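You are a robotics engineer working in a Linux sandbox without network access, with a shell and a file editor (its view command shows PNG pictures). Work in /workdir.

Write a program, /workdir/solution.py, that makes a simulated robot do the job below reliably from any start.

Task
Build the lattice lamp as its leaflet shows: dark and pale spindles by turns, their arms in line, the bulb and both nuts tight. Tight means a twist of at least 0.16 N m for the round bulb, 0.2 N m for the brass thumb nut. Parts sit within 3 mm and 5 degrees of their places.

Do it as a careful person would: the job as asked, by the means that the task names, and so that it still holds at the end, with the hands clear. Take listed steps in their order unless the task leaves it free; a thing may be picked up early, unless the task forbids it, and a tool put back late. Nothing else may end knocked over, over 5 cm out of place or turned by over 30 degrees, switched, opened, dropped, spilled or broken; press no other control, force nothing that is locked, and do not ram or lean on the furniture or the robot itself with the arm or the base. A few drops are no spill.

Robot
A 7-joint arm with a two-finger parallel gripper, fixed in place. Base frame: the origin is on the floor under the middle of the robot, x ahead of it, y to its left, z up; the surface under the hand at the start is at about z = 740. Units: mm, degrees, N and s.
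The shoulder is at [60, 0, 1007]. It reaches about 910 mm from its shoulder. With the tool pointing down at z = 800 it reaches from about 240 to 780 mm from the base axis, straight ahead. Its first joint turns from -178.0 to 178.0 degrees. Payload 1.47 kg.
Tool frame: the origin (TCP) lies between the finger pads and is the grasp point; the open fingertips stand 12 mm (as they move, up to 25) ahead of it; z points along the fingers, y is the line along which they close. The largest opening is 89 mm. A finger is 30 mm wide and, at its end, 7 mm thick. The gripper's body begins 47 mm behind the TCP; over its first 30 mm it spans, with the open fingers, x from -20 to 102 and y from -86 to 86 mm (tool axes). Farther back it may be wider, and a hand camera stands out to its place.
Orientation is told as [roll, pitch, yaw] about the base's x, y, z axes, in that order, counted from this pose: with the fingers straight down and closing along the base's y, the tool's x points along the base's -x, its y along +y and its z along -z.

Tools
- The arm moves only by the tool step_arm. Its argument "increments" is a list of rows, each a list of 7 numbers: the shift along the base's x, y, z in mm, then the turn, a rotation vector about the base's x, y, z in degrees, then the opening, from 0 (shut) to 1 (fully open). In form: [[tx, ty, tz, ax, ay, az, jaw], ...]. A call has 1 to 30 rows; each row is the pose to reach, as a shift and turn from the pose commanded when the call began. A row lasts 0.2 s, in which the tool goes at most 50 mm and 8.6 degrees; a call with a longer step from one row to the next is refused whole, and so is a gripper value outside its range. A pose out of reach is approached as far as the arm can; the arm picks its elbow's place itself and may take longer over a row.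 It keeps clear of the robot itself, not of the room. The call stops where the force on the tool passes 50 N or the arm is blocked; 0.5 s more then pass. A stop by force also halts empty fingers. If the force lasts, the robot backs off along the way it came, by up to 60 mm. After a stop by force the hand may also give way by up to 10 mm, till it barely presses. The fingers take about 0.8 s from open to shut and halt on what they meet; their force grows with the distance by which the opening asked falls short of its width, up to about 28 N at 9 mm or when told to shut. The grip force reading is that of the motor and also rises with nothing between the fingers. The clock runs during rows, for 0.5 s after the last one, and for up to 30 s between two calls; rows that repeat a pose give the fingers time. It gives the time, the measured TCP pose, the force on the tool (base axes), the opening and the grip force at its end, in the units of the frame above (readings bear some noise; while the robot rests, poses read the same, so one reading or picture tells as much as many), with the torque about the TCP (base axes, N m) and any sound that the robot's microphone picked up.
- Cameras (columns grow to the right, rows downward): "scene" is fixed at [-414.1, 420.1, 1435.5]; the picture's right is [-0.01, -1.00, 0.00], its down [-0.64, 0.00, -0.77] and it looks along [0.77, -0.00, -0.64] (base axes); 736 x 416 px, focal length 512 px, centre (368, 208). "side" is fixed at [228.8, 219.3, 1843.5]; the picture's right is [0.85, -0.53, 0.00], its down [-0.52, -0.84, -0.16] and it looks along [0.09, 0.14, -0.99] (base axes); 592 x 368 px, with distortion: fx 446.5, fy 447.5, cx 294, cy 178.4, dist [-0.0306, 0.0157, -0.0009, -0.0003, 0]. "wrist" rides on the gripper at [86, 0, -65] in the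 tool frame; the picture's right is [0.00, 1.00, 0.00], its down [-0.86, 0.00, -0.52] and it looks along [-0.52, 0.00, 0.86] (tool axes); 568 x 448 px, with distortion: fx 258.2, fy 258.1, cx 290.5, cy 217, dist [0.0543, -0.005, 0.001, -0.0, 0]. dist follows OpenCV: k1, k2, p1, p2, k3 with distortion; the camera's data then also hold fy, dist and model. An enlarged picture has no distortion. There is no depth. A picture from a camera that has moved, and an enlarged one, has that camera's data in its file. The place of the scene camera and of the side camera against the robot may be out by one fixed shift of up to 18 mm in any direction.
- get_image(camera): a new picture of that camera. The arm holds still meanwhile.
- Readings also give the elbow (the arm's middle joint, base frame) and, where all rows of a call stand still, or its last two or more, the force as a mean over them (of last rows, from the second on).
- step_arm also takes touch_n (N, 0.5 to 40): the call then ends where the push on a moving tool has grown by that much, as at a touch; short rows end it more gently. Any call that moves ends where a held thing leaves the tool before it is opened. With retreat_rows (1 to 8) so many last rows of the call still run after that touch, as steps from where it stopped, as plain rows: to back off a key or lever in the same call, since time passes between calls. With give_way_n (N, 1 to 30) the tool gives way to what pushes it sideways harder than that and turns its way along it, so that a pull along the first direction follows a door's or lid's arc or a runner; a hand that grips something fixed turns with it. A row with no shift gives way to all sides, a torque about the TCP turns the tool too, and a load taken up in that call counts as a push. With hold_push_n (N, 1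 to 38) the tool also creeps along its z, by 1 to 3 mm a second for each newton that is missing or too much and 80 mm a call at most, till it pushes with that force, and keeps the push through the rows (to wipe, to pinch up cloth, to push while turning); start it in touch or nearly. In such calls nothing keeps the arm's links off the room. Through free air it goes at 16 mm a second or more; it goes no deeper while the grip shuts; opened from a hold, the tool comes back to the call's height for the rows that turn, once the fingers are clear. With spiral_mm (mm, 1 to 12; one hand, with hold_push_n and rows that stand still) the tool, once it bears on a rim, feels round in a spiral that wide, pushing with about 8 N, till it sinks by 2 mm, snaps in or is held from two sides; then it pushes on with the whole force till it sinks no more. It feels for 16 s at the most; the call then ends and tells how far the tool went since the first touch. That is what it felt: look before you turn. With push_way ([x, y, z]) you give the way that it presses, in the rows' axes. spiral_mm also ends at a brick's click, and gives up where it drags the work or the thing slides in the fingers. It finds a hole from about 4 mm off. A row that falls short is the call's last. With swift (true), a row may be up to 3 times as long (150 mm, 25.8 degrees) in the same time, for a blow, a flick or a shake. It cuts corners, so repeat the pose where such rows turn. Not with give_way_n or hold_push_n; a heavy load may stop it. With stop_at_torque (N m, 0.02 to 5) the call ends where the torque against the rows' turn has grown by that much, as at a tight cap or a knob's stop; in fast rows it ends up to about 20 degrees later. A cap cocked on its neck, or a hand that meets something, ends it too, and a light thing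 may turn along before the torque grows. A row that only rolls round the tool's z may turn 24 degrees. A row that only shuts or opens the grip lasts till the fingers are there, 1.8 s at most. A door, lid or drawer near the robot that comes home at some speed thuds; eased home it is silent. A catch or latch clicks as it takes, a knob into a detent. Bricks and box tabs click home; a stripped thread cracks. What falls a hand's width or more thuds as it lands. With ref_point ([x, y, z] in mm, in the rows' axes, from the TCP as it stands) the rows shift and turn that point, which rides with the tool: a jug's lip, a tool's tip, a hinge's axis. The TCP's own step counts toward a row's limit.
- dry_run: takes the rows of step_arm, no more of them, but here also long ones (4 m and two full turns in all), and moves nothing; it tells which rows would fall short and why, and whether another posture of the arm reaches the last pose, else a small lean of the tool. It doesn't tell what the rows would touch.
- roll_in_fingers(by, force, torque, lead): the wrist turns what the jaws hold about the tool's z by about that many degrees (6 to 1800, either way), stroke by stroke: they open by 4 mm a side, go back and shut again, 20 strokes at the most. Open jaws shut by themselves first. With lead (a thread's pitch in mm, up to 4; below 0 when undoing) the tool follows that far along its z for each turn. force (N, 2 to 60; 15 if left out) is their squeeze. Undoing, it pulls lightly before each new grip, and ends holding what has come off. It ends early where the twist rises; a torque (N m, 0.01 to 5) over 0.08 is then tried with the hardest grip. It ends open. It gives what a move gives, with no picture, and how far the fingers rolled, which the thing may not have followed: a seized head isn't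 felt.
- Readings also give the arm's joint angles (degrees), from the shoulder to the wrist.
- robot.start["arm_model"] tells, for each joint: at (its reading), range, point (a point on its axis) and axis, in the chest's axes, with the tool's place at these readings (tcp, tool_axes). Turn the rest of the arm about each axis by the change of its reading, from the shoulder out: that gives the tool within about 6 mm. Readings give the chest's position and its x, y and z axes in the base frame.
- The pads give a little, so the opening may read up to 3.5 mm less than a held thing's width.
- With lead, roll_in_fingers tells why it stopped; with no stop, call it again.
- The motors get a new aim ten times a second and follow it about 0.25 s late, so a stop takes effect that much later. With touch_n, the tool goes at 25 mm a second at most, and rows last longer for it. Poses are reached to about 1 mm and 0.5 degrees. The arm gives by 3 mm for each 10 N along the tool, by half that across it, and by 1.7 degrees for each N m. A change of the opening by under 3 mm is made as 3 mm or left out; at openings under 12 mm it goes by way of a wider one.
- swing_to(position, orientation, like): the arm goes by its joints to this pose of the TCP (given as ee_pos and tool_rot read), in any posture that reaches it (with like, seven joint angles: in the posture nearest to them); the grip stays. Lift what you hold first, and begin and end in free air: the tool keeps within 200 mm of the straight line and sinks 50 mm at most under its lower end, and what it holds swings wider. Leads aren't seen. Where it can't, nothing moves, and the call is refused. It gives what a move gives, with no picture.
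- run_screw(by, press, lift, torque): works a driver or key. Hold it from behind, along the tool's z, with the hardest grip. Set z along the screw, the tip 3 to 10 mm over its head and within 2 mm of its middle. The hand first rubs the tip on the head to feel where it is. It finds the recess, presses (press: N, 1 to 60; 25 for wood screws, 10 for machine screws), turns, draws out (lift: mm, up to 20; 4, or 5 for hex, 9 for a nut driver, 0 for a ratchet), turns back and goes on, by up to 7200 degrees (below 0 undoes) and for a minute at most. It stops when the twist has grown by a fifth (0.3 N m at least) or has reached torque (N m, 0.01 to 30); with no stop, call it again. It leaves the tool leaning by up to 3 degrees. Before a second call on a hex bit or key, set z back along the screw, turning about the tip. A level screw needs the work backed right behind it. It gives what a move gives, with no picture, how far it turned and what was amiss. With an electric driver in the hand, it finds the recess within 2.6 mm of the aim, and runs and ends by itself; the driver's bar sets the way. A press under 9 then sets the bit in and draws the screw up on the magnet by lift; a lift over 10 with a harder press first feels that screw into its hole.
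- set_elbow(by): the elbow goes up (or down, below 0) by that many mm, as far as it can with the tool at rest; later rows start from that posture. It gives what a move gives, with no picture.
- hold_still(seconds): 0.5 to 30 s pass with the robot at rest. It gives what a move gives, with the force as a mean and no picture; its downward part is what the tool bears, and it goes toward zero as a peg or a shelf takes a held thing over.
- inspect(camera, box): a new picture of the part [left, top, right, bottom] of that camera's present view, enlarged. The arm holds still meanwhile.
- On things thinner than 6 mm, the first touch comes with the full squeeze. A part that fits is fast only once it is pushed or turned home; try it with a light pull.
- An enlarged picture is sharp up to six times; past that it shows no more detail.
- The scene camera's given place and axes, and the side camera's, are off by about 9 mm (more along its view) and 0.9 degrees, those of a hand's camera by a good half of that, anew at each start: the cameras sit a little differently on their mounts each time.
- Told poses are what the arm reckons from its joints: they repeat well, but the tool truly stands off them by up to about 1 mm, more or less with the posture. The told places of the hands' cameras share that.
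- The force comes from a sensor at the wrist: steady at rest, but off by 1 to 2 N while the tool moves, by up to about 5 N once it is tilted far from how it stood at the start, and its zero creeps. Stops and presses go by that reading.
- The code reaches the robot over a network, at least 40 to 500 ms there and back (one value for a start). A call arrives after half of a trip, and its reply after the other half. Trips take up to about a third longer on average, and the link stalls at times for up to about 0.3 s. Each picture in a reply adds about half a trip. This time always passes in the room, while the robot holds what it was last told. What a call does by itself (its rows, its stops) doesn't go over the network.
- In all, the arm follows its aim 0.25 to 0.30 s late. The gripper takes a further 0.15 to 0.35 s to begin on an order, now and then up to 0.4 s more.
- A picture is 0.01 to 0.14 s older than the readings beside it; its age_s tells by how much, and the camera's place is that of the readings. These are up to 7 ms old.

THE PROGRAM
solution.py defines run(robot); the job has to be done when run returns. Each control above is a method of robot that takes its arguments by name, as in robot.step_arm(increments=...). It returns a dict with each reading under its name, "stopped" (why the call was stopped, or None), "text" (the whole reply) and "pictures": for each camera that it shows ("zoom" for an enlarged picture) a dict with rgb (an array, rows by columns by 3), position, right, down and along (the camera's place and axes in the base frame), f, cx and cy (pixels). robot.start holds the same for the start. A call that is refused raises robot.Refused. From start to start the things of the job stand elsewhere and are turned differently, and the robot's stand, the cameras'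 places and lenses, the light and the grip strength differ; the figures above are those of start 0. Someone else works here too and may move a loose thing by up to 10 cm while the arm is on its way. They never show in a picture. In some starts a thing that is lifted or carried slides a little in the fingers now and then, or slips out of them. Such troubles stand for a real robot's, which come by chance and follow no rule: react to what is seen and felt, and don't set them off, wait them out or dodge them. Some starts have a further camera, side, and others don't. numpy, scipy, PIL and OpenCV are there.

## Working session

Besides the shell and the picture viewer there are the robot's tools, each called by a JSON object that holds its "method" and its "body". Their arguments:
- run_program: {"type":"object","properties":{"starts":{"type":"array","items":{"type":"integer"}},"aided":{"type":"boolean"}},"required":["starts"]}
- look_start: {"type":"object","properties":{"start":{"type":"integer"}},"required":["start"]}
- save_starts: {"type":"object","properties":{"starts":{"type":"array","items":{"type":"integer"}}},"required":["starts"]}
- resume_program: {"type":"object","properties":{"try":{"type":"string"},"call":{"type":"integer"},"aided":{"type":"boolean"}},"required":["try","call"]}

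Start 0 reads:
time: 0.0
ee_pos: [256.6, 278.2, 1065.6]
tool_rot: [0.0, 0.0, 0.0]
wrist_force: [0.0, 0.0, 0.0]
ft_torque: [0.0, 0.0, 0.0]
gripper_width: 88.8
grip_force: 0.0
joint angles: [54.3, -26.9, 0.3, 126.3, 0.2, 80.6, -125.4]
elbow: [10.0, -69.9, 1292.0]
chest position: [-0.1, 0.1, 1007.3]
chest axes: [[1.0, 0.0, 0.0], [0.0, 1.0, 0.0], [0.0, 0.0, 1.0]]
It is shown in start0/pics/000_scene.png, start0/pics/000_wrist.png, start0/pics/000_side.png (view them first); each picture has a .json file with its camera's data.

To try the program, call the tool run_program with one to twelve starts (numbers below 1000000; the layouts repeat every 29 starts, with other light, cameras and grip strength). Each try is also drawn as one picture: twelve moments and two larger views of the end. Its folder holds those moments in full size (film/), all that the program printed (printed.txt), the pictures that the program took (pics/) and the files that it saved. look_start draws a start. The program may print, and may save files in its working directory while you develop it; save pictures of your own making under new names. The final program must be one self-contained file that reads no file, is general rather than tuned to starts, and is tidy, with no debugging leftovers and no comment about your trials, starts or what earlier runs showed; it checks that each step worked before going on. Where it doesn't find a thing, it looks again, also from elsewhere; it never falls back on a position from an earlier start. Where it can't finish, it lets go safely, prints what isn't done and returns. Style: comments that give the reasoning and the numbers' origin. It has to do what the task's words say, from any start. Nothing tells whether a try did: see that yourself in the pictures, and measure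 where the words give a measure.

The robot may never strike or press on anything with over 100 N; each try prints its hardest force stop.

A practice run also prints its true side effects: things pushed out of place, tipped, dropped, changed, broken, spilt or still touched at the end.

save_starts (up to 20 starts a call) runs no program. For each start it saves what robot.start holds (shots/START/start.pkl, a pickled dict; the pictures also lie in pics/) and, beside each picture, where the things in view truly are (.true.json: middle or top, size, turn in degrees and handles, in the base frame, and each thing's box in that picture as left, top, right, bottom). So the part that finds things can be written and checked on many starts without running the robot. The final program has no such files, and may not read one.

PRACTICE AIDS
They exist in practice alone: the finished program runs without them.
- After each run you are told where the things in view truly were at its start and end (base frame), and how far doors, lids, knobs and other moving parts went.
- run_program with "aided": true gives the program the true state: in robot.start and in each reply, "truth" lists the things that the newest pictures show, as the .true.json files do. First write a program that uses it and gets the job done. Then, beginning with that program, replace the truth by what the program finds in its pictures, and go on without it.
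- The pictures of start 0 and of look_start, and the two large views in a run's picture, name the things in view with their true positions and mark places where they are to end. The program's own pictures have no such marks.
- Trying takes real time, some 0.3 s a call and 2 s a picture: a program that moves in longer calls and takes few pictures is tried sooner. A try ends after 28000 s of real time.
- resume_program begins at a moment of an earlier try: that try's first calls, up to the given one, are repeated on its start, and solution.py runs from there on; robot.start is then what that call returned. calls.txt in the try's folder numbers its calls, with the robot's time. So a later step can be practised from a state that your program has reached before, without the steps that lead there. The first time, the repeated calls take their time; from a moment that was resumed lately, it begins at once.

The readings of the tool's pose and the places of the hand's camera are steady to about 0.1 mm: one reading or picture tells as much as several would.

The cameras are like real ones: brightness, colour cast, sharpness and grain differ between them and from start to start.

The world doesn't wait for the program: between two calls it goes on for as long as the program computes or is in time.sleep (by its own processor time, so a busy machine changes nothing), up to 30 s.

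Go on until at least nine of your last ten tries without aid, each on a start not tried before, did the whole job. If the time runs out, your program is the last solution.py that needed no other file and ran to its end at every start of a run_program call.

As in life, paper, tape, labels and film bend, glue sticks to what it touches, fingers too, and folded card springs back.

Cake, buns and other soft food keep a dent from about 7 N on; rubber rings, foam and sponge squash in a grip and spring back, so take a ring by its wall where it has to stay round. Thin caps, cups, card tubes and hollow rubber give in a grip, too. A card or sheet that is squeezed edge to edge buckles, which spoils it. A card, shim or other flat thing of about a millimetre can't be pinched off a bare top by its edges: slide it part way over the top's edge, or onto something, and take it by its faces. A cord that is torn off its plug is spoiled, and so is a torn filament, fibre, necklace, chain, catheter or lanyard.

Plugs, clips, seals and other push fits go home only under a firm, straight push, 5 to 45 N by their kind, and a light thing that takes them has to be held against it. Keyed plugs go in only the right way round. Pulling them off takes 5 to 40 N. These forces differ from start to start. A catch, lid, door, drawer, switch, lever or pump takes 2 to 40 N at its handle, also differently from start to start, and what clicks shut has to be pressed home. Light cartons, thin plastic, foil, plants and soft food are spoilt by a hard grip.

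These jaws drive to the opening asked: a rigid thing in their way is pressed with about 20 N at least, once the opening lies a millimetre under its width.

```bash
cd /workdir; ls -laR . | head -50; cat start0/pics/*.json; nproc; python3 -c "import cv2, scipy, numpy; print(cv2.__version__, scipy.__version__, numpy.__version__)"
```

```text
.:
total 16
drwxr-xr-x  4 agent agent 4096 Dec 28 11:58 .
drwxr-xr-x 22 root  root  4096 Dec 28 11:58 ..
drwxr-xr-x  2 agent agent 4096 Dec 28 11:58 pics
drwxr-xr-x  3 agent agent 4096 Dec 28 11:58 start0

./pics:
total 8
drwxr-xr-x 2 agent agent 4096 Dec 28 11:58 .
drwxr-xr-x 4 agent agent 4096 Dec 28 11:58 ..

./start0:
total 12
drwxr-xr-x 3 agent agent 4096 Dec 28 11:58 .
drwxr-xr-x 4 agent agent 4096 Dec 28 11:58 ..
drwxr-xr-x 2 agent agent 4096 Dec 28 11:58 pics

./start0/pics:
total 1248
drwxr-xr-x 2 agent agent   4096 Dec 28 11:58 .
drwxr-xr-x 3 agent agent   4096 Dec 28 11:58 ..
-rw-r--r-- 1 agent agent    193 Jan  1  1970 000_scene.json
-rw-r--r-- 1 agent agent 499543 Jan  1  1970 000_scene.png
-rw-r--r-- 1 agent agent    275 Jan  1  1970 000_side.json
-rw-r--r-- 1 agent agent 361137 Jan  1  1970 000_side.png
-rw-r--r-- 1 agent agent    268 Jan  1  1970 000_wrist.json
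-rw-r--r-- 1 agent agent 389663 Jan  1  1970 000_wrist.png
{"position": [-414.1, 420.1, 1435.5], "right": [-0.0051, -1.0, 0.0], "down": [-0.637, 0.0033, -0.7708], "along": [0.7708, -0.0039, -0.637], "f": 511.5, "cx": 368.0, "cy": 208.0, "age_s": 0.101}{"position": [228.8, 219.3, 1843.5], "right": [0.8472, -0.5313, 0.0], "down": [-0.5245, -0.8363, -0.1599], "along": [0.085, 0.1355, -0.9871], "f": 446.5, "cx": 294.0, "cy": 178.4, "fy": 447.5, "dist": [-0.0306, 0.0157, -0.0009, -0.0003, 0], "model": "radial", "age_s": 0.086}{"position": [169.6, 277.2, 1131.1], "right": [0.001, 1.0, -0.0005], "down": [0.8561, -0.0006, 0.5168], "along": [0.5169, -0.0009, -0.8561], "f": 258.2, "cx": 290.5, "cy": 217.0, "fy": 258.1, "dist": [0.0543, -0.005, 0.001, -0.0, 0], "model": "radial", "age_s": 0.088}2
4.12.0 1.16.1 2.3.5
```

View /workdir/start0/pics/000_scene.png

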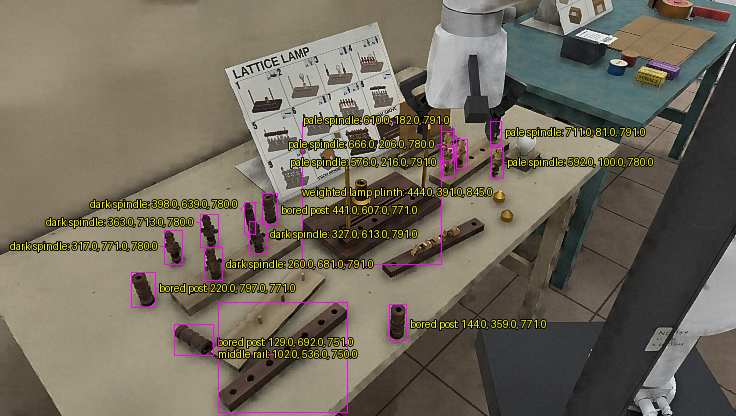

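View /workdir/start0/pics/000_wrist.png

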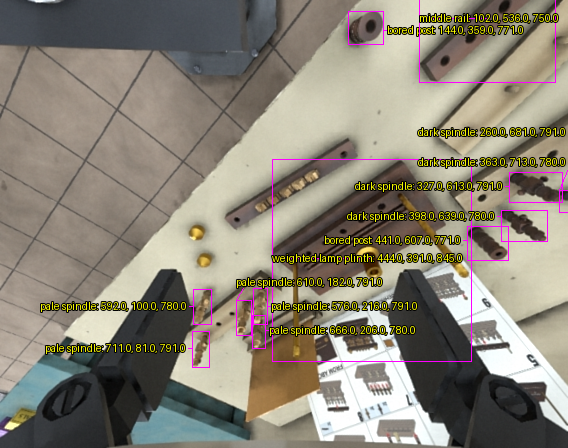

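View /workdir/start0/pics/000_side.png

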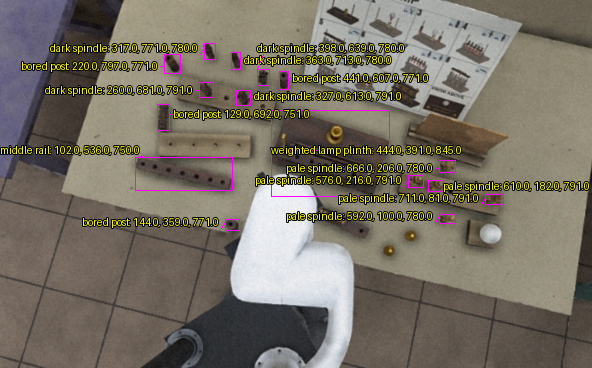

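{"method": "save_starts", "body": {"starts": [0,1,2,3,4,5,6,7,8,9,10,11,12,13,14,15,16,17,18,19]}}

```text
shots/0: start.pkl, pics/000_scene.true.json, pics/000_wrist.true.json, pics/000_side.true.json
shots/1: start.pkl, pics/000_scene.true.json, pics/000_wrist.true.json, pics/000_side.true.json
shots/2: start.pkl, pics/000_scene.true.json, pics/000_wrist.true.json, pics/000_side.true.json
shots/3: start.pkl, pics/000_scene.true.json, pics/000_wrist.true.json, pics/000_side.true.json
shots/4: start.pkl, pics/000_scene.true.json, pics/000_wrist.true.json, pics/000_side.true.json
shots/5: start.pkl, pics/000_scene.true.json, pics/000_wrist.true.json, pics/000_side.true.json
shots/6: start.pkl, pics/000_scene.true.json, pics/000_wrist.true.json, pics/000_side.true.json
shots/7: start.pkl, pics/000_scene.true.json, pics/000_wrist.true.json, pics/000_side.true.json
shots/8: start.pkl, pics/000_scene.true.json, pics/000_wrist.true.json, pics/000_side.true.json
shots/9: start.pkl, pics/000_scene.true.json, pics/000_wrist.true.json, pics/000_side.true.json
shots/10: start.pkl, pics/000_scene.true.json, pics/000_wrist.true.json, pics/000_side.true.json
shots/11: start.pkl, pics/000_scene.true.json, pics/000_wrist.true.json, pics/000_side.true.json
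shots/12: start.pkl, pics/000_scene.true.json, pics/000_wrist.true.json, pics/000_side.true.json
shots/13: start.pkl, pics/000_scene.true.json, pics/000_wrist.true.json, pics/000_side.true.json
shots/14: start.pkl, pics/000_scene.true.json, pics/000_wrist.true.json, pics/000_side.true.json
shots/15: start.pkl, pics/000_scene.true.json, pics/000_wrist.true.json, pics/000_side.true.json
shots/16: start.pkl, pics/000_scene.true.json, pics/000_wrist.true.json, pics/000_side.true.json
shots/17: start.pkl, pics/000_scene.true.json, pics/000_wrist.true.json, pics/000_side.true.json
shots/18: start.pkl, pics/000_scene.true.json, pics/000_wrist.true.json, pics/000_side.true.json
shots/19: start.pkl, pics/000_scene.true.json, pics/000_wrist.true.json, pics/000_side.true.json
```

{"method": "look_start", "body": {"start": 1}}

```text
time: 0.0
ee_pos: [405.3, 121.2, 1034.6]
tool_rot: [0.1, 0.0, -0.1]
wrist_force: [0.0, 0.0, 0.0]
ft_torque: [0.0, 0.0, 0.0]
gripper_width: 88.8
grip_force: 0.0
joint angles: [71.4, -31.2, -41.5, 126.6, -20.4, 78.6, -141.4]
elbow: [55.0, -123.0, 1278.0]
chest position: [0.1, -0.0, 1007.0]
chest axes: [[1.0, 0.0, 0.0], [0.0, 1.0, 0.0], [0.0, 0.0, 1.0]]
pictures: runs/002_start1/pics/000_scene.png, runs/002_start1/pics/000_wrist.png, runs/002_start1/pics/000_side.png
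```

```bash
cd /workdir; ls shots/0/pics; python3 -c "
import json
for c in ['scene','wrist','side']:
    d=json.load(open(f'shots/0/pics/000_{c}.true.json'))
    print(c)
    if isinstance(d,list):
        for x in d: print(x)
    else:
        for k,v in d.items():
            print(k)
            if isinstance(v,list):
                for x in v: print('  ',x)
            else: print(v)
"
python3 -c "
import pickle
d=pickle.load(open('/workdir/shots/0/start.pkl','rb'))
for k,v in d.items():
    if k=='pictures':
        for c,p in v.items(): print(c,{a:(b if a!='rgb' else b.shape) for a,b in p.items()})
    else: print(k,v)
"
```

```text
000_scene.json
000_scene.png
000_scene.true.json
000_side.json
000_side.png
000_side.true.json
000_wrist.json
000_wrist.png
000_wrist.true.json
scene
time_s
0.0
things
   {'name': 'weighted lamp plinth', 'centre': [444.0, 391.0, 845.0], 'size': [270.0, 145.0, 210.0], 'yaw': -49.0, 'tilt': 0, 'foot_top_z': [740.0, 950.0], 'box': [302, 122, 441, 264]}
   {'name': 'dark spindle', 'centre': [317.0, 771.0, 780.0], 'size': [35.0, 18.0, 80.0], 'yaw': 69.0, 'tilt': 0, 'foot_top_z': [740.0, 820.0], 'box': [164, 230, 182, 264]}
   {'name': 'dark spindle', 'centre': [260.0, 681.0, 791.0], 'size': [35.0, 18.0, 80.0], 'yaw': -45.0, 'tilt': 0, 'foot_top_z': [751.0, 831.0], 'box': [204, 247, 222, 280]}
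   {'name': 'dark spindle', 'centre': [363.0, 713.0, 780.0], 'size': [35.0, 18.0, 80.0], 'yaw': -96.0, 'tilt': 0, 'foot_top_z': [740.0, 820.0], 'box': [200, 214, 218, 247]}
   {'name': 'dark spindle', 'centre': [327.0, 613.0, 791.0], 'size': [35.0, 18.0, 80.0], 'yaw': -45.0, 'tilt': 0, 'foot_top_z': [751.0, 831.0], 'box': [249, 221, 266, 253]}
   {'name': 'dark spindle', 'centre': [398.0, 639.0, 780.0], 'size': [35.0, 18.0, 80.0], 'yaw': 14.0, 'tilt': 0, 'foot_top_z': [740.0, 820.0], 'box': [244, 202, 255, 234]}
   {'name': 'pale spindle', 'centre': [576.0, 216.0, 791.0], 'size': [35.0, 18.0, 80.0], 'yaw': -45.0, 'tilt': 0, 'foot_top_z': [751.0, 831.0], 'box': [443, 147, 454, 176]}
   {'name': 'pale spindle', 'centre': [610.0, 182.0, 791.0], 'size': [35.0, 18.0, 80.0], 'yaw': -45.0, 'tilt': 0, 'foot_top_z': [751.0, 831.0], 'box': [456, 139, 467, 168]}
   {'name': 'pale spindle', 'centre': [666.0, 206.0, 780.0], 'size': [35.0, 18.0, 80.0], 'yaw': -49.0, 'tilt': 0, 'foot_top_z': [740.0, 820.0], 'box': [441, 131, 453, 160]}
   {'name': 'pale spindle', 'centre': [592.0, 100.0, 780.0], 'size': [35.0, 18.0, 80.0], 'yaw': 140.0, 'tilt': 0, 'foot_top_z': [740.0, 820.0], 'box': [491, 147, 503, 178]}
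   {'name': 'pale spindle', 'centre': [711.0, 81.0, 791.0], 'size': [35.0, 18.0, 80.0], 'yaw': -45.0, 'tilt': 0, 'foot_top_z': [751.0, 831.0], 'box': [490, 121, 501, 144]}
   {'name': 'bored post', 'centre': [144.0, 359.0, 771.0], 'size': [24.0, 23.0, 62.0], 'yaw': -154.0, 'tilt': 0, 'foot_top_z': [740.0, 802.0], 'box': [389, 304, 406, 340]}
   {'name': 'bored post', 'centre': [129.0, 692.0, 751.0], 'size': [24.0, 23.0, 62.0], 'yaw': -34.0, 'tilt': 90, 'foot_top_z': [736.0, 766.0], 'box': [174, 324, 213, 355]}
   {'name': 'bored post', 'centre': [441.0, 607.0, 771.0], 'size': [24.0, 23.0, 62.0], 'yaw': 114.0, 'tilt': 0, 'foot_top_z': [740.0, 802.0], 'box': [262, 193, 277, 224]}
   {'name': 'bored post', 'centre': [220.0, 797.0, 771.0], 'size': [24.0, 23.0, 62.0], 'yaw': 28.0, 'tilt': 0, 'foot_top_z': [740.0, 802.0], 'box': [131, 272, 155, 307]}
   {'name': 'middle rail', 'centre': [102.0, 536.0, 750.0], 'size': [240.0, 28.0, 20.0], 'yaw': 136.0, 'tilt': 0, 'foot_top_z': [740.0, 760.0], 'box': [218, 302, 347, 412]}
wrist
time_s
0.0
things
   {'name': 'weighted lamp plinth', 'centre': [444.0, 391.0, 845.0], 'size': [270.0, 145.0, 210.0], 'yaw': -49.0, 'tilt': 0, 'foot_top_z': [740.0, 950.0], 'box': [272, 159, 471, 361]}
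   {'name': 'dark spindle', 'centre': [317.0, 771.0, 780.0], 'size': [35.0, 18.0, 80.0], 'yaw': 69.0, 'tilt': 0, 'foot_top_z': [740.0, 820.0]}
   {'name': 'dark spindle', 'centre': [260.0, 681.0, 791.0], 'size': [35.0, 18.0, 80.0], 'yaw': -45.0, 'tilt': 0, 'foot_top_z': [751.0, 831.0], 'box': [587, 125, 593, 136]}
   {'name': 'dark spindle', 'centre': [363.0, 713.0, 780.0], 'size': [35.0, 18.0, 80.0], 'yaw': -96.0, 'tilt': 0, 'foot_top_z': [740.0, 820.0], 'box': [559, 190, 592, 212]}
   {'name': 'dark spindle', 'centre': [327.0, 613.0, 791.0], 'size': [35.0, 18.0, 80.0], 'yaw': -45.0, 'tilt': 0, 'foot_top_z': [751.0, 831.0], 'box': [509, 172, 562, 202]}
   {'name': 'dark spindle', 'centre': [398.0, 639.0, 780.0], 'size': [35.0, 18.0, 80.0], 'yaw': 14.0, 'tilt': 0, 'foot_top_z': [740.0, 820.0], 'box': [501, 210, 547, 241]}
   {'name': 'pale spindle', 'centre': [576.0, 216.0, 791.0], 'size': [35.0, 18.0, 80.0], 'yaw': -45.0, 'tilt': 0, 'foot_top_z': [751.0, 831.0], 'box': [253, 288, 267, 324]}
   {'name': 'pale spindle', 'centre': [610.0, 182.0, 791.0], 'size': [35.0, 18.0, 80.0], 'yaw': -45.0, 'tilt': 0, 'foot_top_z': [751.0, 831.0], 'box': [236, 300, 251, 335]}
   {'name': 'pale spindle', 'centre': [666.0, 206.0, 780.0], 'size': [35.0, 18.0, 80.0], 'yaw': -49.0, 'tilt': 0, 'foot_top_z': [740.0, 820.0], 'box': [252, 315, 265, 348]}
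   {'name': 'pale spindle', 'centre': [592.0, 100.0, 780.0], 'size': [35.0, 18.0, 80.0], 'yaw': 140.0, 'tilt': 0, 'foot_top_z': [740.0, 820.0], 'box': [193, 289, 211, 324]}
   {'name': 'pale spindle', 'centre': [711.0, 81.0, 791.0], 'size': [35.0, 18.0, 80.0], 'yaw': -45.0, 'tilt': 0, 'foot_top_z': [751.0, 831.0], 'box': [192, 331, 209, 367]}
   {'name': 'bored post', 'centre': [144.0, 359.0, 771.0], 'size': [24.0, 23.0, 62.0], 'yaw': -154.0, 'tilt': 0, 'foot_top_z': [740.0, 802.0], 'box': [348, 11, 383, 44]}
   {'name': 'bored post', 'centre': [129.0, 692.0, 751.0], 'size': [24.0, 23.0, 62.0], 'yaw': -34.0, 'tilt': 90, 'foot_top_z': [736.0, 766.0]}
   {'name': 'bored post', 'centre': [441.0, 607.0, 771.0], 'size': [24.0, 23.0, 62.0], 'yaw': 114.0, 'tilt': 0, 'foot_top_z': [740.0, 802.0], 'box': [467, 226, 508, 260]}
   {'name': 'bored post', 'centre': [220.0, 797.0, 771.0], 'size': [24.0, 23.0, 62.0], 'yaw': 28.0, 'tilt': 0, 'foot_top_z': [740.0, 802.0]}
   {'name': 'middle rail', 'centre': [102.0, 536.0, 750.0], 'size': [240.0, 28.0, 20.0], 'yaw': 136.0, 'tilt': 0, 'foot_top_z': [740.0, 760.0], 'box': [419, -23, 555, 82]}
side
time_s
0.0
things
   {'name': 'weighted lamp plinth', 'centre': [444.0, 391.0, 845.0], 'size': [270.0, 145.0, 210.0], 'yaw': -49.0, 'tilt': 0, 'foot_top_z': [740.0, 950.0], 'box': [271, 110, 389, 196]}
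   {'name': 'dark spindle', 'centre': [317.0, 771.0, 780.0], 'size': [35.0, 18.0, 80.0], 'yaw': 69.0, 'tilt': 0, 'foot_top_z': [740.0, 820.0], 'box': [204, 43, 215, 59]}
   {'name': 'dark spindle', 'centre': [260.0, 681.0, 791.0], 'size': [35.0, 18.0, 80.0], 'yaw': -45.0, 'tilt': 0, 'foot_top_z': [751.0, 831.0], 'box': [199, 82, 213, 97]}
   {'name': 'dark spindle', 'centre': [363.0, 713.0, 780.0], 'size': [35.0, 18.0, 80.0], 'yaw': -96.0, 'tilt': 0, 'foot_top_z': [740.0, 820.0], 'box': [231, 52, 240, 69]}
   {'name': 'dark spindle', 'centre': [327.0, 613.0, 791.0], 'size': [35.0, 18.0, 80.0], 'yaw': -45.0, 'tilt': 0, 'foot_top_z': [751.0, 831.0], 'box': [236, 90, 250, 105]}
   {'name': 'dark spindle', 'centre': [398.0, 639.0, 780.0], 'size': [35.0, 18.0, 80.0], 'yaw': 14.0, 'tilt': 0, 'foot_top_z': [740.0, 820.0], 'box': [257, 69, 269, 85]}
   {'name': 'pale spindle', 'centre': [576.0, 216.0, 791.0], 'size': [35.0, 18.0, 80.0], 'yaw': -45.0, 'tilt': 0, 'foot_top_z': [751.0, 831.0], 'box': [408, 175, 423, 187]}
   {'name': 'pale spindle', 'centre': [610.0, 182.0, 791.0], 'size': [35.0, 18.0, 80.0], 'yaw': -45.0, 'tilt': 0, 'foot_top_z': [751.0, 831.0], 'box': [428, 180, 443, 191]}
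   {'name': 'pale spindle', 'centre': [666.0, 206.0, 780.0], 'size': [35.0, 18.0, 80.0], 'yaw': -49.0, 'tilt': 0, 'foot_top_z': [740.0, 820.0], 'box': [439, 160, 455, 172]}
   {'name': 'pale spindle', 'centre': [592.0, 100.0, 780.0], 'size': [35.0, 18.0, 80.0], 'yaw': 140.0, 'tilt': 0, 'foot_top_z': [740.0, 820.0], 'box': [439, 214, 455, 223]}
   {'name': 'pale spindle', 'centre': [711.0, 81.0, 791.0], 'size': [35.0, 18.0, 80.0], 'yaw': -45.0, 'tilt': 0, 'foot_top_z': [751.0, 831.0], 'box': [485, 194, 503, 204]}
   {'name': 'bored post', 'centre': [144.0, 359.0, 771.0], 'size': [24.0, 23.0, 62.0], 'yaw': -154.0, 'tilt': 0, 'foot_top_z': [740.0, 802.0], 'box': [225, 219, 239, 230]}
   {'name': 'bored post', 'centre': [129.0, 692.0, 751.0], 'size': [24.0, 23.0, 62.0], 'yaw': -34.0, 'tilt': 90, 'foot_top_z': [736.0, 766.0], 'box': [157, 104, 169, 130]}
   {'name': 'bored post', 'centre': [441.0, 607.0, 771.0], 'size': [24.0, 23.0, 62.0], 'yaw': 114.0, 'tilt': 0, 'foot_top_z': [740.0, 802.0], 'box': [279, 71, 288, 89]}
   {'name': 'bored post', 'centre': [220.0, 797.0, 771.0], 'size': [24.0, 23.0, 62.0], 'yaw': 28.0, 'tilt': 0, 'foot_top_z': [740.0, 802.0], 'box': [164, 54, 180, 73]}
   {'name': 'middle rail', 'centre': [102.0, 536.0, 750.0], 'size': [240.0, 28.0, 20.0], 'yaw': 136.0, 'tilt': 0, 'foot_top_z': [740.0, 760.0], 'box': [135, 157, 232, 190]}
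stopped None
text time: 0.0
ee_pos: [256.6, 278.2, 1065.6]
tool_rot: [0.0, 0.0, 0.0]
wrist_force: [0.0, 0.0, 0.0]
ft_torque: [0.0, 0.0, 0.0]
gripper_width: 88.8
grip_force: 0.0
joint angles: [54.3, -26.9, 0.3, 126.3, 0.2, 80.6, -125.4]
elbow: [10.0, -69.9, 1292.0]
chest position: [-0.1, 0.1, 1007.3]
chest axes: [[1.0, 0.0, 0.0], [0.0, 1.0, 0.0], [0.0, 0.0, 1.0]]
time 0.0
ee_pos [256.6, 278.2, 1065.6]
tool_rot [0.0, 0.0, 0.0]
wrist_force [0.0, 0.0, 0.0]
ft_torque [0.0, 0.0, 0.0]
gripper_width 88.8
grip_force 0.0
joint angles [54.3, -26.9, 0.3, 126.3, 0.2, 80.6, -125.4]
elbow [10.0, -69.9, 1292.0]
chest position [-0.1, 0.1, 1007.3]
chest axes [[1.0, 0.0, 0.0], [0.0, 1.0, 0.0], [0.0, 0.0, 1.0]]
scene {'position': array([-414.1,  420.1, 1435.5]), 'right': array([-0.0051, -1.    ,  0.    ]), 'down': array([-0.637 ,  0.0033, -0.7708]), 'along': array([ 0.7708, -0.0039, -0.637 ]), 'f': 511.5, 'cx': 368.0, 'cy': 208.0, 'age_s': 0.101, 'rgb': (416, 736, 3)}
wrist {'position': array([ 169.6,  277.2, 1131.1]), 'right': array([ 1.e-03,  1.e+00, -5.e-04]), 'down': array([ 8.561e-01, -6.000e-04,  5.168e-01]), 'along': array([ 0.5169, -0.0009, -0.8561]), 'f': 258.2, 'cx': 290.5, 'cy': 217.0, 'fy': 258.1, 'dist': array([ 0.0543, -0.005 ,  0.001 , -0.    ,  0.    ]), 'model': 'radial', 'age_s': 0.088, 'rgb': (448, 568, 3)}
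side {'position': array([ 228.8,  219.3, 1843.5]), 'right': array([ 0.8472, -0.5313,  0.    ]), 'down': array([-0.5245, -0.8363, -0.1599]), 'along': array([ 0.085 ,  0.1355, -0.9871]), 'f': 446.5, 'cx': 294.0, 'cy': 178.4, 'fy': 447.5, 'dist': array([-0.0306,  0.0157, -0.0009, -0.0003,  0.    ]), 'model': 'radial', 'age_s': 0.086, 'rgb': (368, 592, 3)}
arm_model {'at': [54.31, -26.92, 0.32, 126.32, 0.17, 80.64, -125.4], 'range': [[-175.0, 175.0], [-116.0, 118.0], [-175.0, 175.0], [-3.0, 181.0], [-175.0, 175.0], [-95.0, 178.0], [-175.0, 175.0]], 'point': [[60.0, 0.0, 0.0], [60.0, 0.0, 0.0], [-17.4, -107.7, 261.3], [9.7, -69.5, 285.0], [212.7, 216.2, 305.5], [212.7, 216.2, 305.5], [256.7, 278.1, 208.4]], 'axis': [[0.0, 0.0, 1.0], [-0.8122, 0.5834, 0.0], [-0.2641, -0.3677, 0.8917], [-0.8151, 0.5793, -0.0025], [0.5718, 0.8039, -0.1635], [-0.8149, 0.5797, 0.0004], [-0.0008, -0.0004, -1.0]], 'slides': [False, False, False, False, False, False, False], 'tcp': [256.6, 278.1, 58.6], 'tool_axes': [[-1.0, 0.0005, 0.0008], [0.0005, 1.0, -0.0004], [-0.0008, -0.0004, -1.0]]}
```

View /workdir/runs/002_start1/pics/000_scene.png

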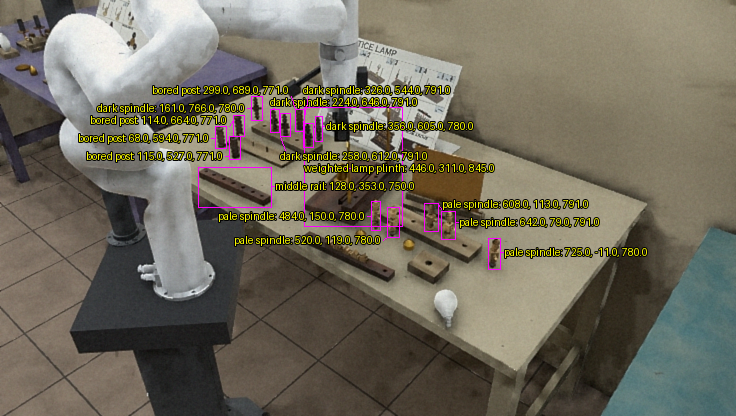

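View /workdir/shots/0/pics/000_scene.png

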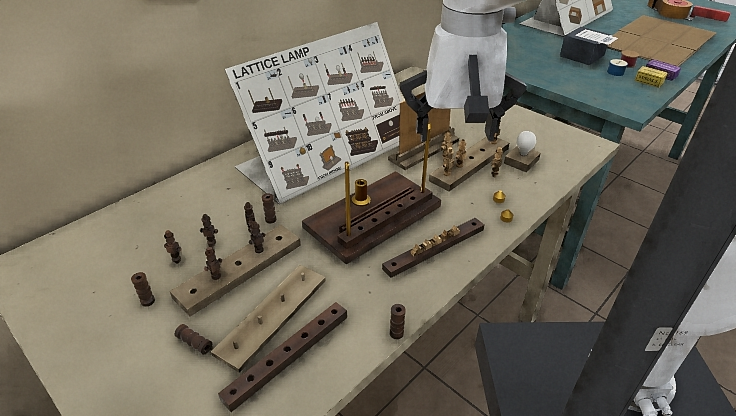

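```bash
cd /workdir; cat > solution.py <<'EOF'
import numpy as np
from PIL import Image
def run(robot):
    def z(cam, box, name):
        r = robot.inspect(camera=cam, box=box)
        p = r['pictures']
        print(name, list(p.keys()), {k:(v.shape if k=='rgb' else v) for k,v in p['zoom'].items()})
        Image.fromarray(p['zoom']['rgb']).save(name+'.png')
        return r
    r = robot.step_arm(increments=[[-10*i, -30*i, 5*i, 0,0,0,1] for i in range(1,9)])
    print(r['text'])
    print(r.keys(), r['pictures'].keys())
    r=z('scene', [220,15,420,205], 'leaf')
    print(r['text'])
    z('scene', [228,55,318,130], 'leaf1')
    z('scene', [310,35,400,110], 'leaf2')
    z('scene', [245,110,335,195], 'leaf3')
    z('scene', [315,85,410,180], 'leaf4')
    z('scene', [295,115,455,270], 'plinth')
    z('scene', [380,90,550,230], 'right')
    z('scene', [120,185,310,320], 'left')
    z('scene', [160,260,420,415], 'front')
    z('scene', [370,180,530,290], 'toprail')
EOF
```

```text
(no output)
```

{"method": "run_program", "body": {"starts": [0]}}

```text
start 0: the program ran to its end; ended at 8 s after 11 calls; force stops 0; side effects: none; picture: runs/003_start0/film.png
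truly, at the start (base frame, mm): weighted lamp plinth middle [444.0, 391.0, 845.0], turned -49.0 degrees; dark spindle middle [317.0, 771.0, 780.0], turned 69.0 degrees; dark spindle middle [260.0, 681.0, 791.0], turned -45.0 degrees; dark spindle middle [363.0, 713.0, 780.0], turned -96.0 degrees; dark spindle middle [327.0, 613.0, 791.0], turned -45.0 degrees; dark spindle middle [398.0, 639.0, 780.0], turned 14.0 degrees; pale spindle middle [576.0, 216.0, 791.0], turned -45.0 degrees; pale spindle middle [610.0, 182.0, 791.0], turned -45.0 degrees; pale spindle middle [666.0, 206.0, 780.0], turned -49.0 degrees; pale spindle middle [592.0, 100.0, 780.0], turned 140.0 degrees; pale spindle middle [711.0, 81.0, 791.0], turned -45.0 degrees; bored post middle [144.0, 359.0, 771.0], turned -154.0 degrees; bored post middle [129.0, 692.0, 751.0], turned -34.0 degrees; bored post middle [441.0, 607.0, 771.0], turned 114.0 degrees; bored post middle [220.0, 797.0, 771.0], turned 28.0 degrees; middle rail middle [102.0, 536.0, 750.0], turned 136.0 degrees
truly, at the end (base frame, mm): weighted lamp plinth middle [444.0, 391.0, 845.0], turned -49.0 degrees; dark spindle middle [317.0, 771.0, 780.0], turned 69.0 degrees; dark spindle middle [260.0, 681.0, 791.0], turned -45.0 degrees; dark spindle middle [363.0, 713.0, 780.0], turned -96.0 degrees; dark spindle middle [327.0, 613.0, 791.0], turned -45.0 degrees; dark spindle middle [398.0, 639.0, 780.0], turned 14.0 degrees; pale spindle middle [576.0, 216.0, 791.0], turned -45.0 degrees; pale spindle middle [610.0, 182.0, 791.0], turned -45.0 degrees; pale spindle middle [666.0, 206.0, 780.0], turned -49.0 degrees; pale spindle middle [592.0, 100.0, 780.0], turned 140.0 degrees; pale spindle middle [711.0, 81.0, 791.0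], turned -45.0 degrees; bored post middle [144.0, 359.0, 771.0], turned -154.0 degrees; bored post middle [129.0, 692.0, 751.0], turned -34.0 degrees; bored post middle [441.0, 607.0, 771.0], turned 114.0 degrees; bored post middle [220.0, 797.0, 771.0], turned 28.0 degrees; middle rail middle [102.0, 536.0, 750.0], turned 136.0 degrees
6, 3)}
2.19 times; it has an f, cx and cy of its own
leaf1 ['zoom'] {'position': array([-414.1,  420.1, 1435.5]), 'right': array([-0.0051, -1.    ,  0.    ]), 'down': array([-0.637 ,  0.0033, -0.7708]), 'along': array([ 0.7708, -0.0039, -0.637 ]), 'f': 2837.2, 'cx': 894.9, 'cy': 848.6, 'age_s': 0.097, 'rgb': (416, 736, 3)}
leaf2 ['zoom'] {'position': array([-414.1,  420.1, 1435.5]), 'right': array([-0.0051, -1.    ,  0.    ]), 'down': array([-0.637 ,  0.0033, -0.7708]), 'along': array([ 0.7708, -0.0039, -0.637 ]), 'f': 2837.2, 'cx': 440.1, 'cy': 959.6, 'age_s': 0.112, 'rgb': (416, 736, 3)}
leaf3 ['zoom'] {'position': array([-414.1,  420.1, 1435.5]), 'right': array([-0.0051, -1.    ,  0.    ]), 'down': array([-0.637 ,  0.0033, -0.7708]), 'along': array([ 0.7708, -0.0039, -0.637 ]), 'f': 2503.4, 'cx': 749.7, 'cy': 479.6, 'age_s': 0.106, 'rgb': (416, 736, 3)}
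leaf4 ['zoom'] {'position': array([-414.1,  420.1, 1435.5]), 'right': array([-0.0051, -1.    ,  0.    ]), 'down': array([-0.637 ,  0.0033, -0.7708]), 'along': array([ 0.7708, -0.0039, -0.637 ]), 'f': 2239.9, 'cx': 392.1, 'cy': 538.6, 'age_s': 0.111, 'rgb': (416, 736, 3)}
plinth ['zoom'] {'position': array([-414.1,  420.1, 1435.5]), 'right': array([-0.0051, -1.    ,  0.    ]), 'down': array([-0.637 ,  0.0033, -0.7708]), 'along': array([ 0.7708, -0.0039, -0.637 ]), 'f': 1372.8, 'cx': 349.2, 'cy': 249.6, 'age_s': 0.109, 'rgb': (416, 736, 3)}
right ['zoom'] {'position': array([-414.1,  420.1, 1435.5]), 'right': array([-0.0051, -1.    ,  0.    ]), 'down': array([-0.637 ,  0.0033, -0.7708]), 'along': array([ 0.7708, -0.0039, -0.637 ]), 'f': 1519.9, 'cx': 79.8, 'cy': 350.6, 'age_s': 0.094, 'rgb': (416, 736, 3)}
left ['zoom'] {'position': array([-414.1,  420.1, 1435.5]), 'right': array([-0.0051, -1.    ,  0.    ]), 'down': array([-0.637 ,  0.0033, -0.7708]), 'along': array([ 0.7708, -0.0039, -0.637 ]), 'f': 1576.2, 'cx': 839.5, 'cy': 70.9, 'age_s': 0.099, 'rgb': (416, 736, 3)}
front ['zoom'] {'position': array([-414.1,  420.1, 1435.5]), 'right': array([-0.0051, -1.    ,  0.    ]), 'down': array([-0.637 ,  0.0033, -0.7708]), 'along': array([ 0.7708, -0.0039, -0.637 ]), 'f': 1372.8, 'cx': 577.3, 'cy': -139.6, 'age_s': 0.11, 'rgb': (416, 736, 3)}
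toprail ['zoom'] {'position': array([-414.1,  420.1, 1435.5]), 'right': array([-0.0051, -1.    ,  0.    ]), 'down': array([-0.637 ,  0.0033, -0.7708]), 'along': array([ 0.7708, -0.0039, -0.637 ]), 'f': 1934.5, 'cx': 57.9, 'cy': 105.9, 'age_s': 0.095, 'rgb': (416, 736, 3)}
```

```bash
cd /workdir; ls -R runs/003_start0; cat runs/003_start0/printed.txt | head -60; cat runs/003_start0/calls.txt
```

```text
runs/003_start0:
calls.txt
film
film.png
front.png
leaf.png
leaf1.png
leaf2.png
leaf3.png
leaf4.png
left.png
pics
plinth.png
printed.txt
right.png
solution.py
toprail.png

runs/003_start0/film:
00_0s.png
01_0s.png
02_0s.png
03_5s.png
04_5s.png
05_5s.png
06_5s.png
07_5s.png
08_5s.png
09_8s.png
10_8s.png
11_8s.png

runs/003_start0/pics:
000_scene.json
000_scene.png
000_side.json
000_side.png
000_wrist.json
000_wrist.png
002_zoom.json
002_zoom.png
003_zoom.json
003_zoom.png
004_zoom.json
004_zoom.png
005_zoom.json
005_zoom.png
006_zoom.json
006_zoom.png
007_zoom.json
007_zoom.png
009_zoom.json
009_zoom.png
010_zoom.json
010_zoom.png
011_zoom.json
011_zoom.png
012_zoom.json
012_zoom.png
time: 2.5
ee_pos: [176.3, 38.0, 1105.2]
tool_rot: [0.1, 0.1, 0.0]
wrist_force: [0.1, 0.1, -0.1]
ft_torque: [-0.02, 0.01, -0.01]
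gripper_width: 88.8
grip_force: 0.1
joint angles: [49.7, -70.2, -9.5, 138.1, -9.5, 111.6, -137.0]
elbow: [-100.1, -203.1, 1155.1]
joints allow a turn about the tool's z of: [150.0, -160.0]
chest position: [-0.1, 0.1, 1007.3]
chest axes: [[1.0, 0.0, 0.0], [0.0, 1.0, 0.0], [0.0, 0.0, 1.0]]
dict_keys(['stopped', 'text', 'time', 'ee_pos', 'tool_rot', 'wrist_force', 'ft_torque', 'gripper_width', 'grip_force', 'joint angles', 'elbow', "joints allow a turn about the tool's z of", 'chest position', 'chest axes', 'pictures']) dict_keys([])
leaf ['zoom'] {'position': array([-414.1,  420.1, 1435.5]), 'right': array([-0.0051, -1.    ,  0.    ]), 'down': array([-0.637 ,  0.0033, -0.7708]), 'along': array([ 0.7708, -0.0039, -0.637 ]), 'f': 1120.0, 'cx': 473.1, 'cy': 422.6, 'age_s': 0.088, 'rgb': (416, 736, 3)}
2.19 times; it has an f, cx and cy of its own
leaf1 ['zoom'] {'position': array([-414.1,  420.1, 1435.5]), 'right': array([-0.0051, -1.    ,  0.    ]), 'down': array([-0.637 ,  0.0033, -0.7708]), 'along': array([ 0.7708, -0.0039, -0.637 ]), 'f': 2837.2, 'cx': 894.9, 'cy': 848.6, 'age_s': 0.097, 'rgb': (416, 736, 3)}
leaf2 ['zoom'] {'position': array([-414.1,  420.1, 1435.5]), 'right': array([-0.0051, -1.    ,  0.    ]), 'down': array([-0.637 ,  0.0033, -0.7708]), 'along': array([ 0.7708, -0.0039, -0.637 ]), 'f': 2837.2, 'cx': 440.1, 'cy': 959.6, 'age_s': 0.112, 'rgb': (416, 736, 3)}
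leaf3 ['zoom'] {'position': array([-414.1,  420.1, 1435.5]), 'right': array([-0.0051, -1.    ,  0.    ]), 'down': array([-0.637 ,  0.0033, -0.7708]), 'along': array([ 0.7708, -0.0039, -0.637 ]), 'f': 2503.4, 'cx': 749.7, 'cy': 479.6, 'age_s': 0.106, 'rgb': (416, 736, 3)}
leaf4 ['zoom'] {'position': array([-414.1,  420.1, 1435.5]), 'right': array([-0.0051, -1.    ,  0.    ]), 'down': array([-0.637 ,  0.0033, -0.7708]), 'along': array([ 0.7708, -0.0039, -0.637 ]), 'f': 2239.9, 'cx': 392.1, 'cy': 538.6, 'age_s': 0.111, 'rgb': (416, 736, 3)}
plinth ['zoom'] {'position': array([-414.1,  420.1, 1435.5]), 'right': array([-0.0051, -1.    ,  0.    ]), 'down': array([-0.637 ,  0.0033, -0.7708]), 'along': array([ 0.7708, -0.0039, -0.637 ]), 'f': 1372.8, 'cx': 349.2, 'cy': 249.6, 'age_s': 0.109, 'rgb': (416, 736, 3)}
right ['zoom'] {'position': array([-414.1,  420.1, 1435.5]), 'right': array([-0.0051, -1.    ,  0.    ]), 'down': array([-0.637 ,  0.0033, -0.7708]), 'along': array([ 0.7708, -0.0039, -0.637 ]), 'f': 1519.9, 'cx': 79.8, 'cy': 350.6, 'age_s': 0.094, 'rgb': (416, 736, 3)}
left ['zoom'] {'position': array([-414.1,  420.1, 1435.5]), 'right': array([-0.0051, -1.    ,  0.    ]), 'down': array([-0.637 ,  0.0033, -0.7708]), 'along': array([ 0.7708, -0.0039, -0.637 ]), 'f': 1576.2, 'cx': 839.5, 'cy': 70.9, 'age_s': 0.099, 'rgb': (416, 736, 3)}
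front ['zoom'] {'position': array([-414.1,  420.1, 1435.5]), 'right': array([-0.0051, -1.    ,  0.    ]), 'down': array([-0.637 ,  0.0033, -0.7708]), 'along': array([ 0.7708, -0.0039, -0.637 ]), 'f': 1372.8, 'cx': 577.3, 'cy': -139.6, 'age_s': 0.11, 'rgb': (416, 736, 3)}
toprail ['zoom'] {'position': array([-414.1,  420.1, 1435.5]), 'right': array([-0.0051, -1.    ,  0.    ]), 'down': array([-0.637 ,  0.0033, -0.7708]), 'along': array([ 0.7708, -0.0039, -0.637 ]), 'f': 1934.5, 'cx': 57.9, 'cy': 105.9, 'age_s': 0.095, 'rgb': (416, 736, 3)}
1 2.5 s step_arm
2 2.7 s inspect
3 3.2 s inspect
4 3.8 s inspect
5 4.3 s inspect
6 4.9 s inspect
7 5.4 s inspect
8 5.9 s inspect
9 6.4 s inspect
10 7.0 s inspect
11 7.5 s inspect
```

View /workdir/runs/003_start0/leaf.png

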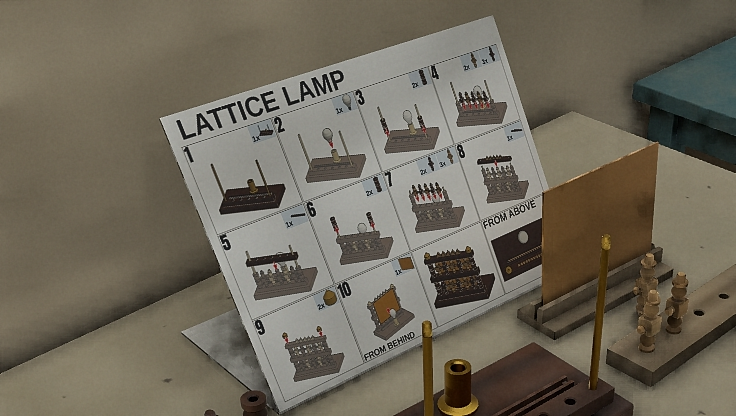

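View /workdir/runs/003_start0/leaf1.png

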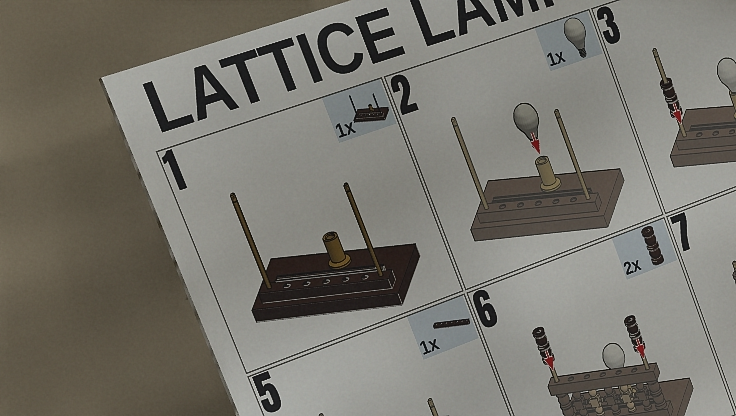

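View /workdir/runs/003_start0/leaf4.png

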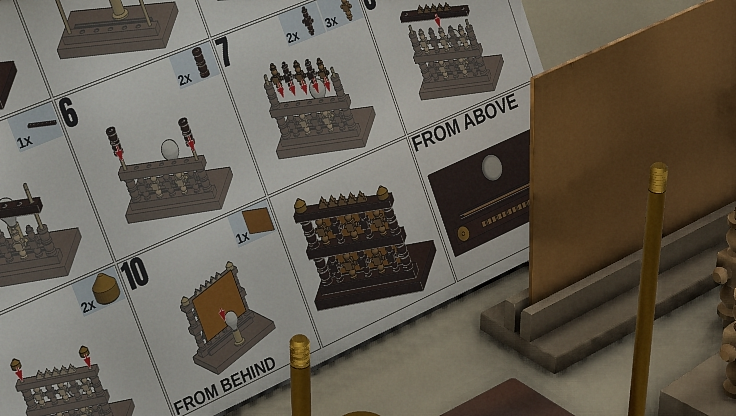

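View /workdir/runs/003_start0/plinth.png

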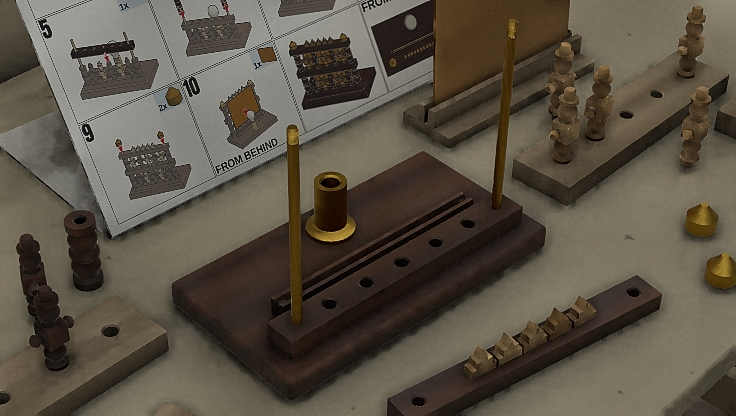

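View /workdir/runs/003_start0/right.png

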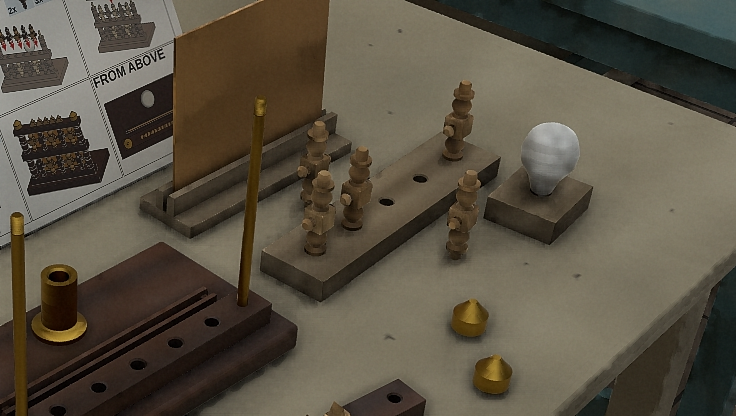

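View /workdir/runs/003_start0/left.png

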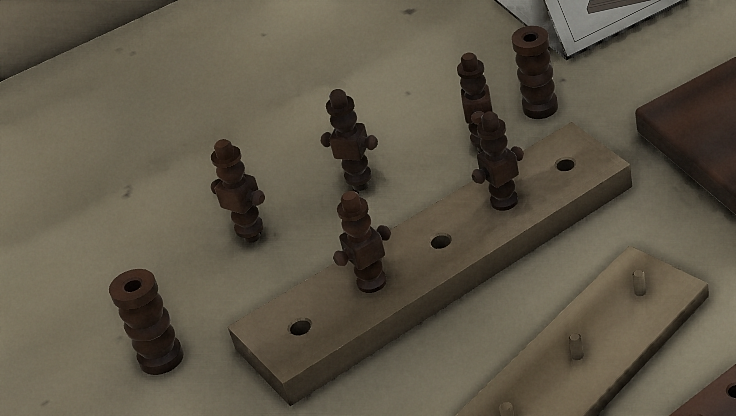

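View /workdir/runs/003_start0/film.png

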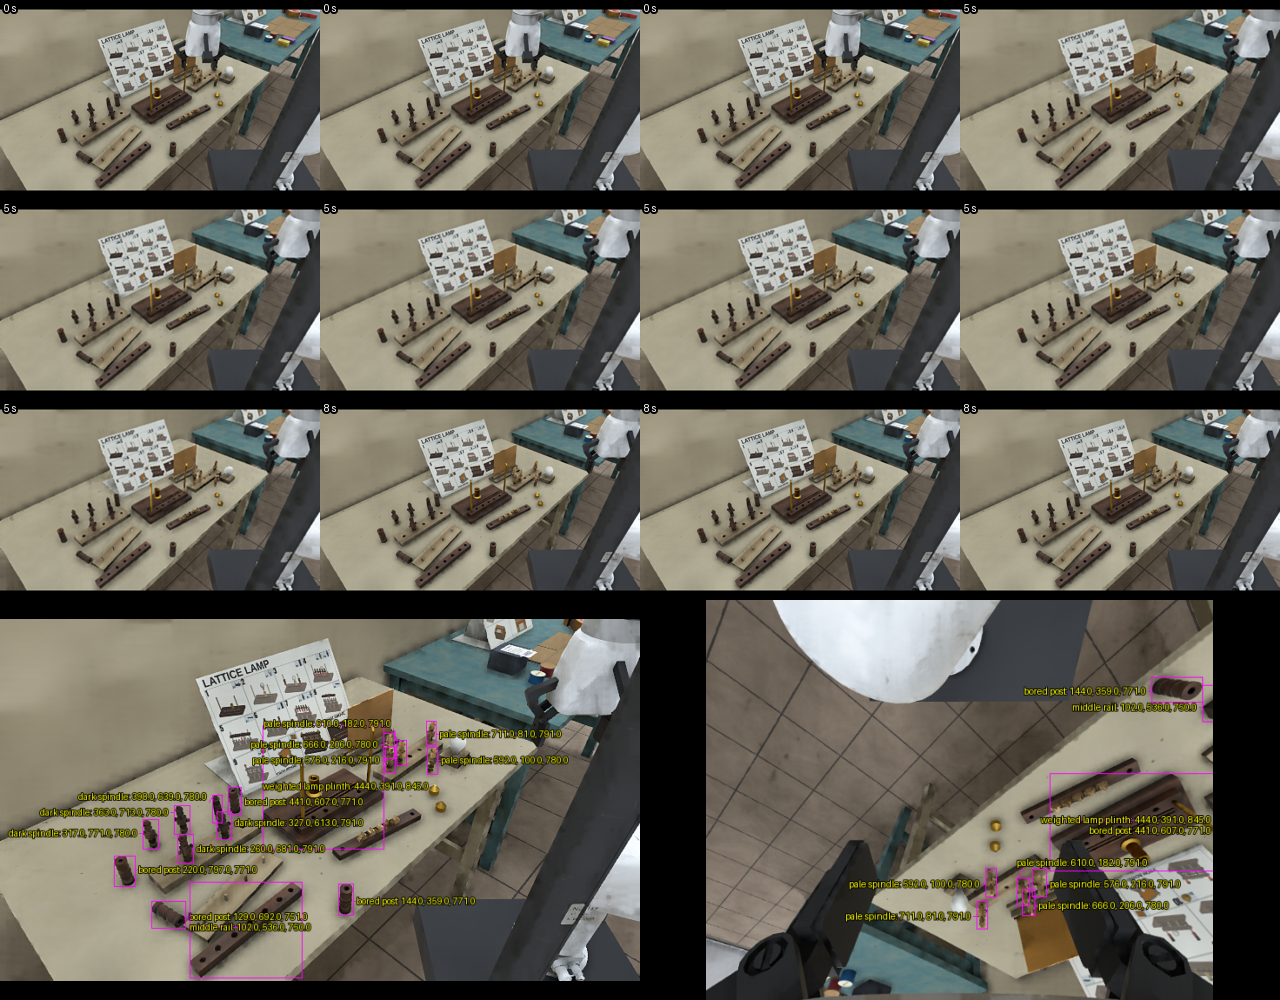

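{"method": "save_starts", "body": {"starts": [29,30,31,32,33,34,35,36,37,38,39,40,41,42,43,44,45,46,47,48]}}

```text
shots/29: start.pkl, pics/000_scene.true.json, pics/000_wrist.true.json, pics/000_side.true.json
shots/30: start.pkl, pics/000_scene.true.json, pics/000_wrist.true.json, pics/000_side.true.json
shots/31: start.pkl, pics/000_scene.true.json, pics/000_wrist.true.json, pics/000_side.true.json
shots/32: start.pkl, pics/000_scene.true.json, pics/000_wrist.true.json, pics/000_side.true.json
shots/33: start.pkl, pics/000_scene.true.json, pics/000_wrist.true.json, pics/000_side.true.json
shots/34: start.pkl, pics/000_scene.true.json, pics/000_wrist.true.json, pics/000_side.true.json
shots/35: start.pkl, pics/000_scene.true.json, pics/000_wrist.true.json, pics/000_side.true.json
shots/36: start.pkl, pics/000_scene.true.json, pics/000_wrist.true.json, pics/000_side.true.json
shots/37: start.pkl, pics/000_scene.true.json, pics/000_wrist.true.json, pics/000_side.true.json
shots/38: start.pkl, pics/000_scene.true.json, pics/000_wrist.true.json, pics/000_side.true.json
shots/39: start.pkl, pics/000_scene.true.json, pics/000_wrist.true.json, pics/000_side.true.json
shots/40: start.pkl, pics/000_scene.true.json, pics/000_wrist.true.json, pics/000_side.true.json
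shots/41: start.pkl, pics/000_scene.true.json, pics/000_wrist.true.json, pics/000_side.true.json
shots/42: start.pkl, pics/000_scene.true.json, pics/000_wrist.true.json, pics/000_side.true.json
shots/43: start.pkl, pics/000_scene.true.json, pics/000_wrist.true.json, pics/000_side.true.json
shots/44: start.pkl, pics/000_scene.true.json, pics/000_wrist.true.json, pics/000_side.true.json
shots/45: start.pkl, pics/000_scene.true.json, pics/000_wrist.true.json, pics/000_side.true.json
shots/46: start.pkl, pics/000_scene.true.json, pics/000_wrist.true.json, pics/000_side.true.json
shots/47: start.pkl, pics/000_scene.true.json, pics/000_wrist.true.json, pics/000_side.true.json
shots/48: start.pkl, pics/000_scene.true.json, pics/000_wrist.true.json, pics/000_side.true.json
```

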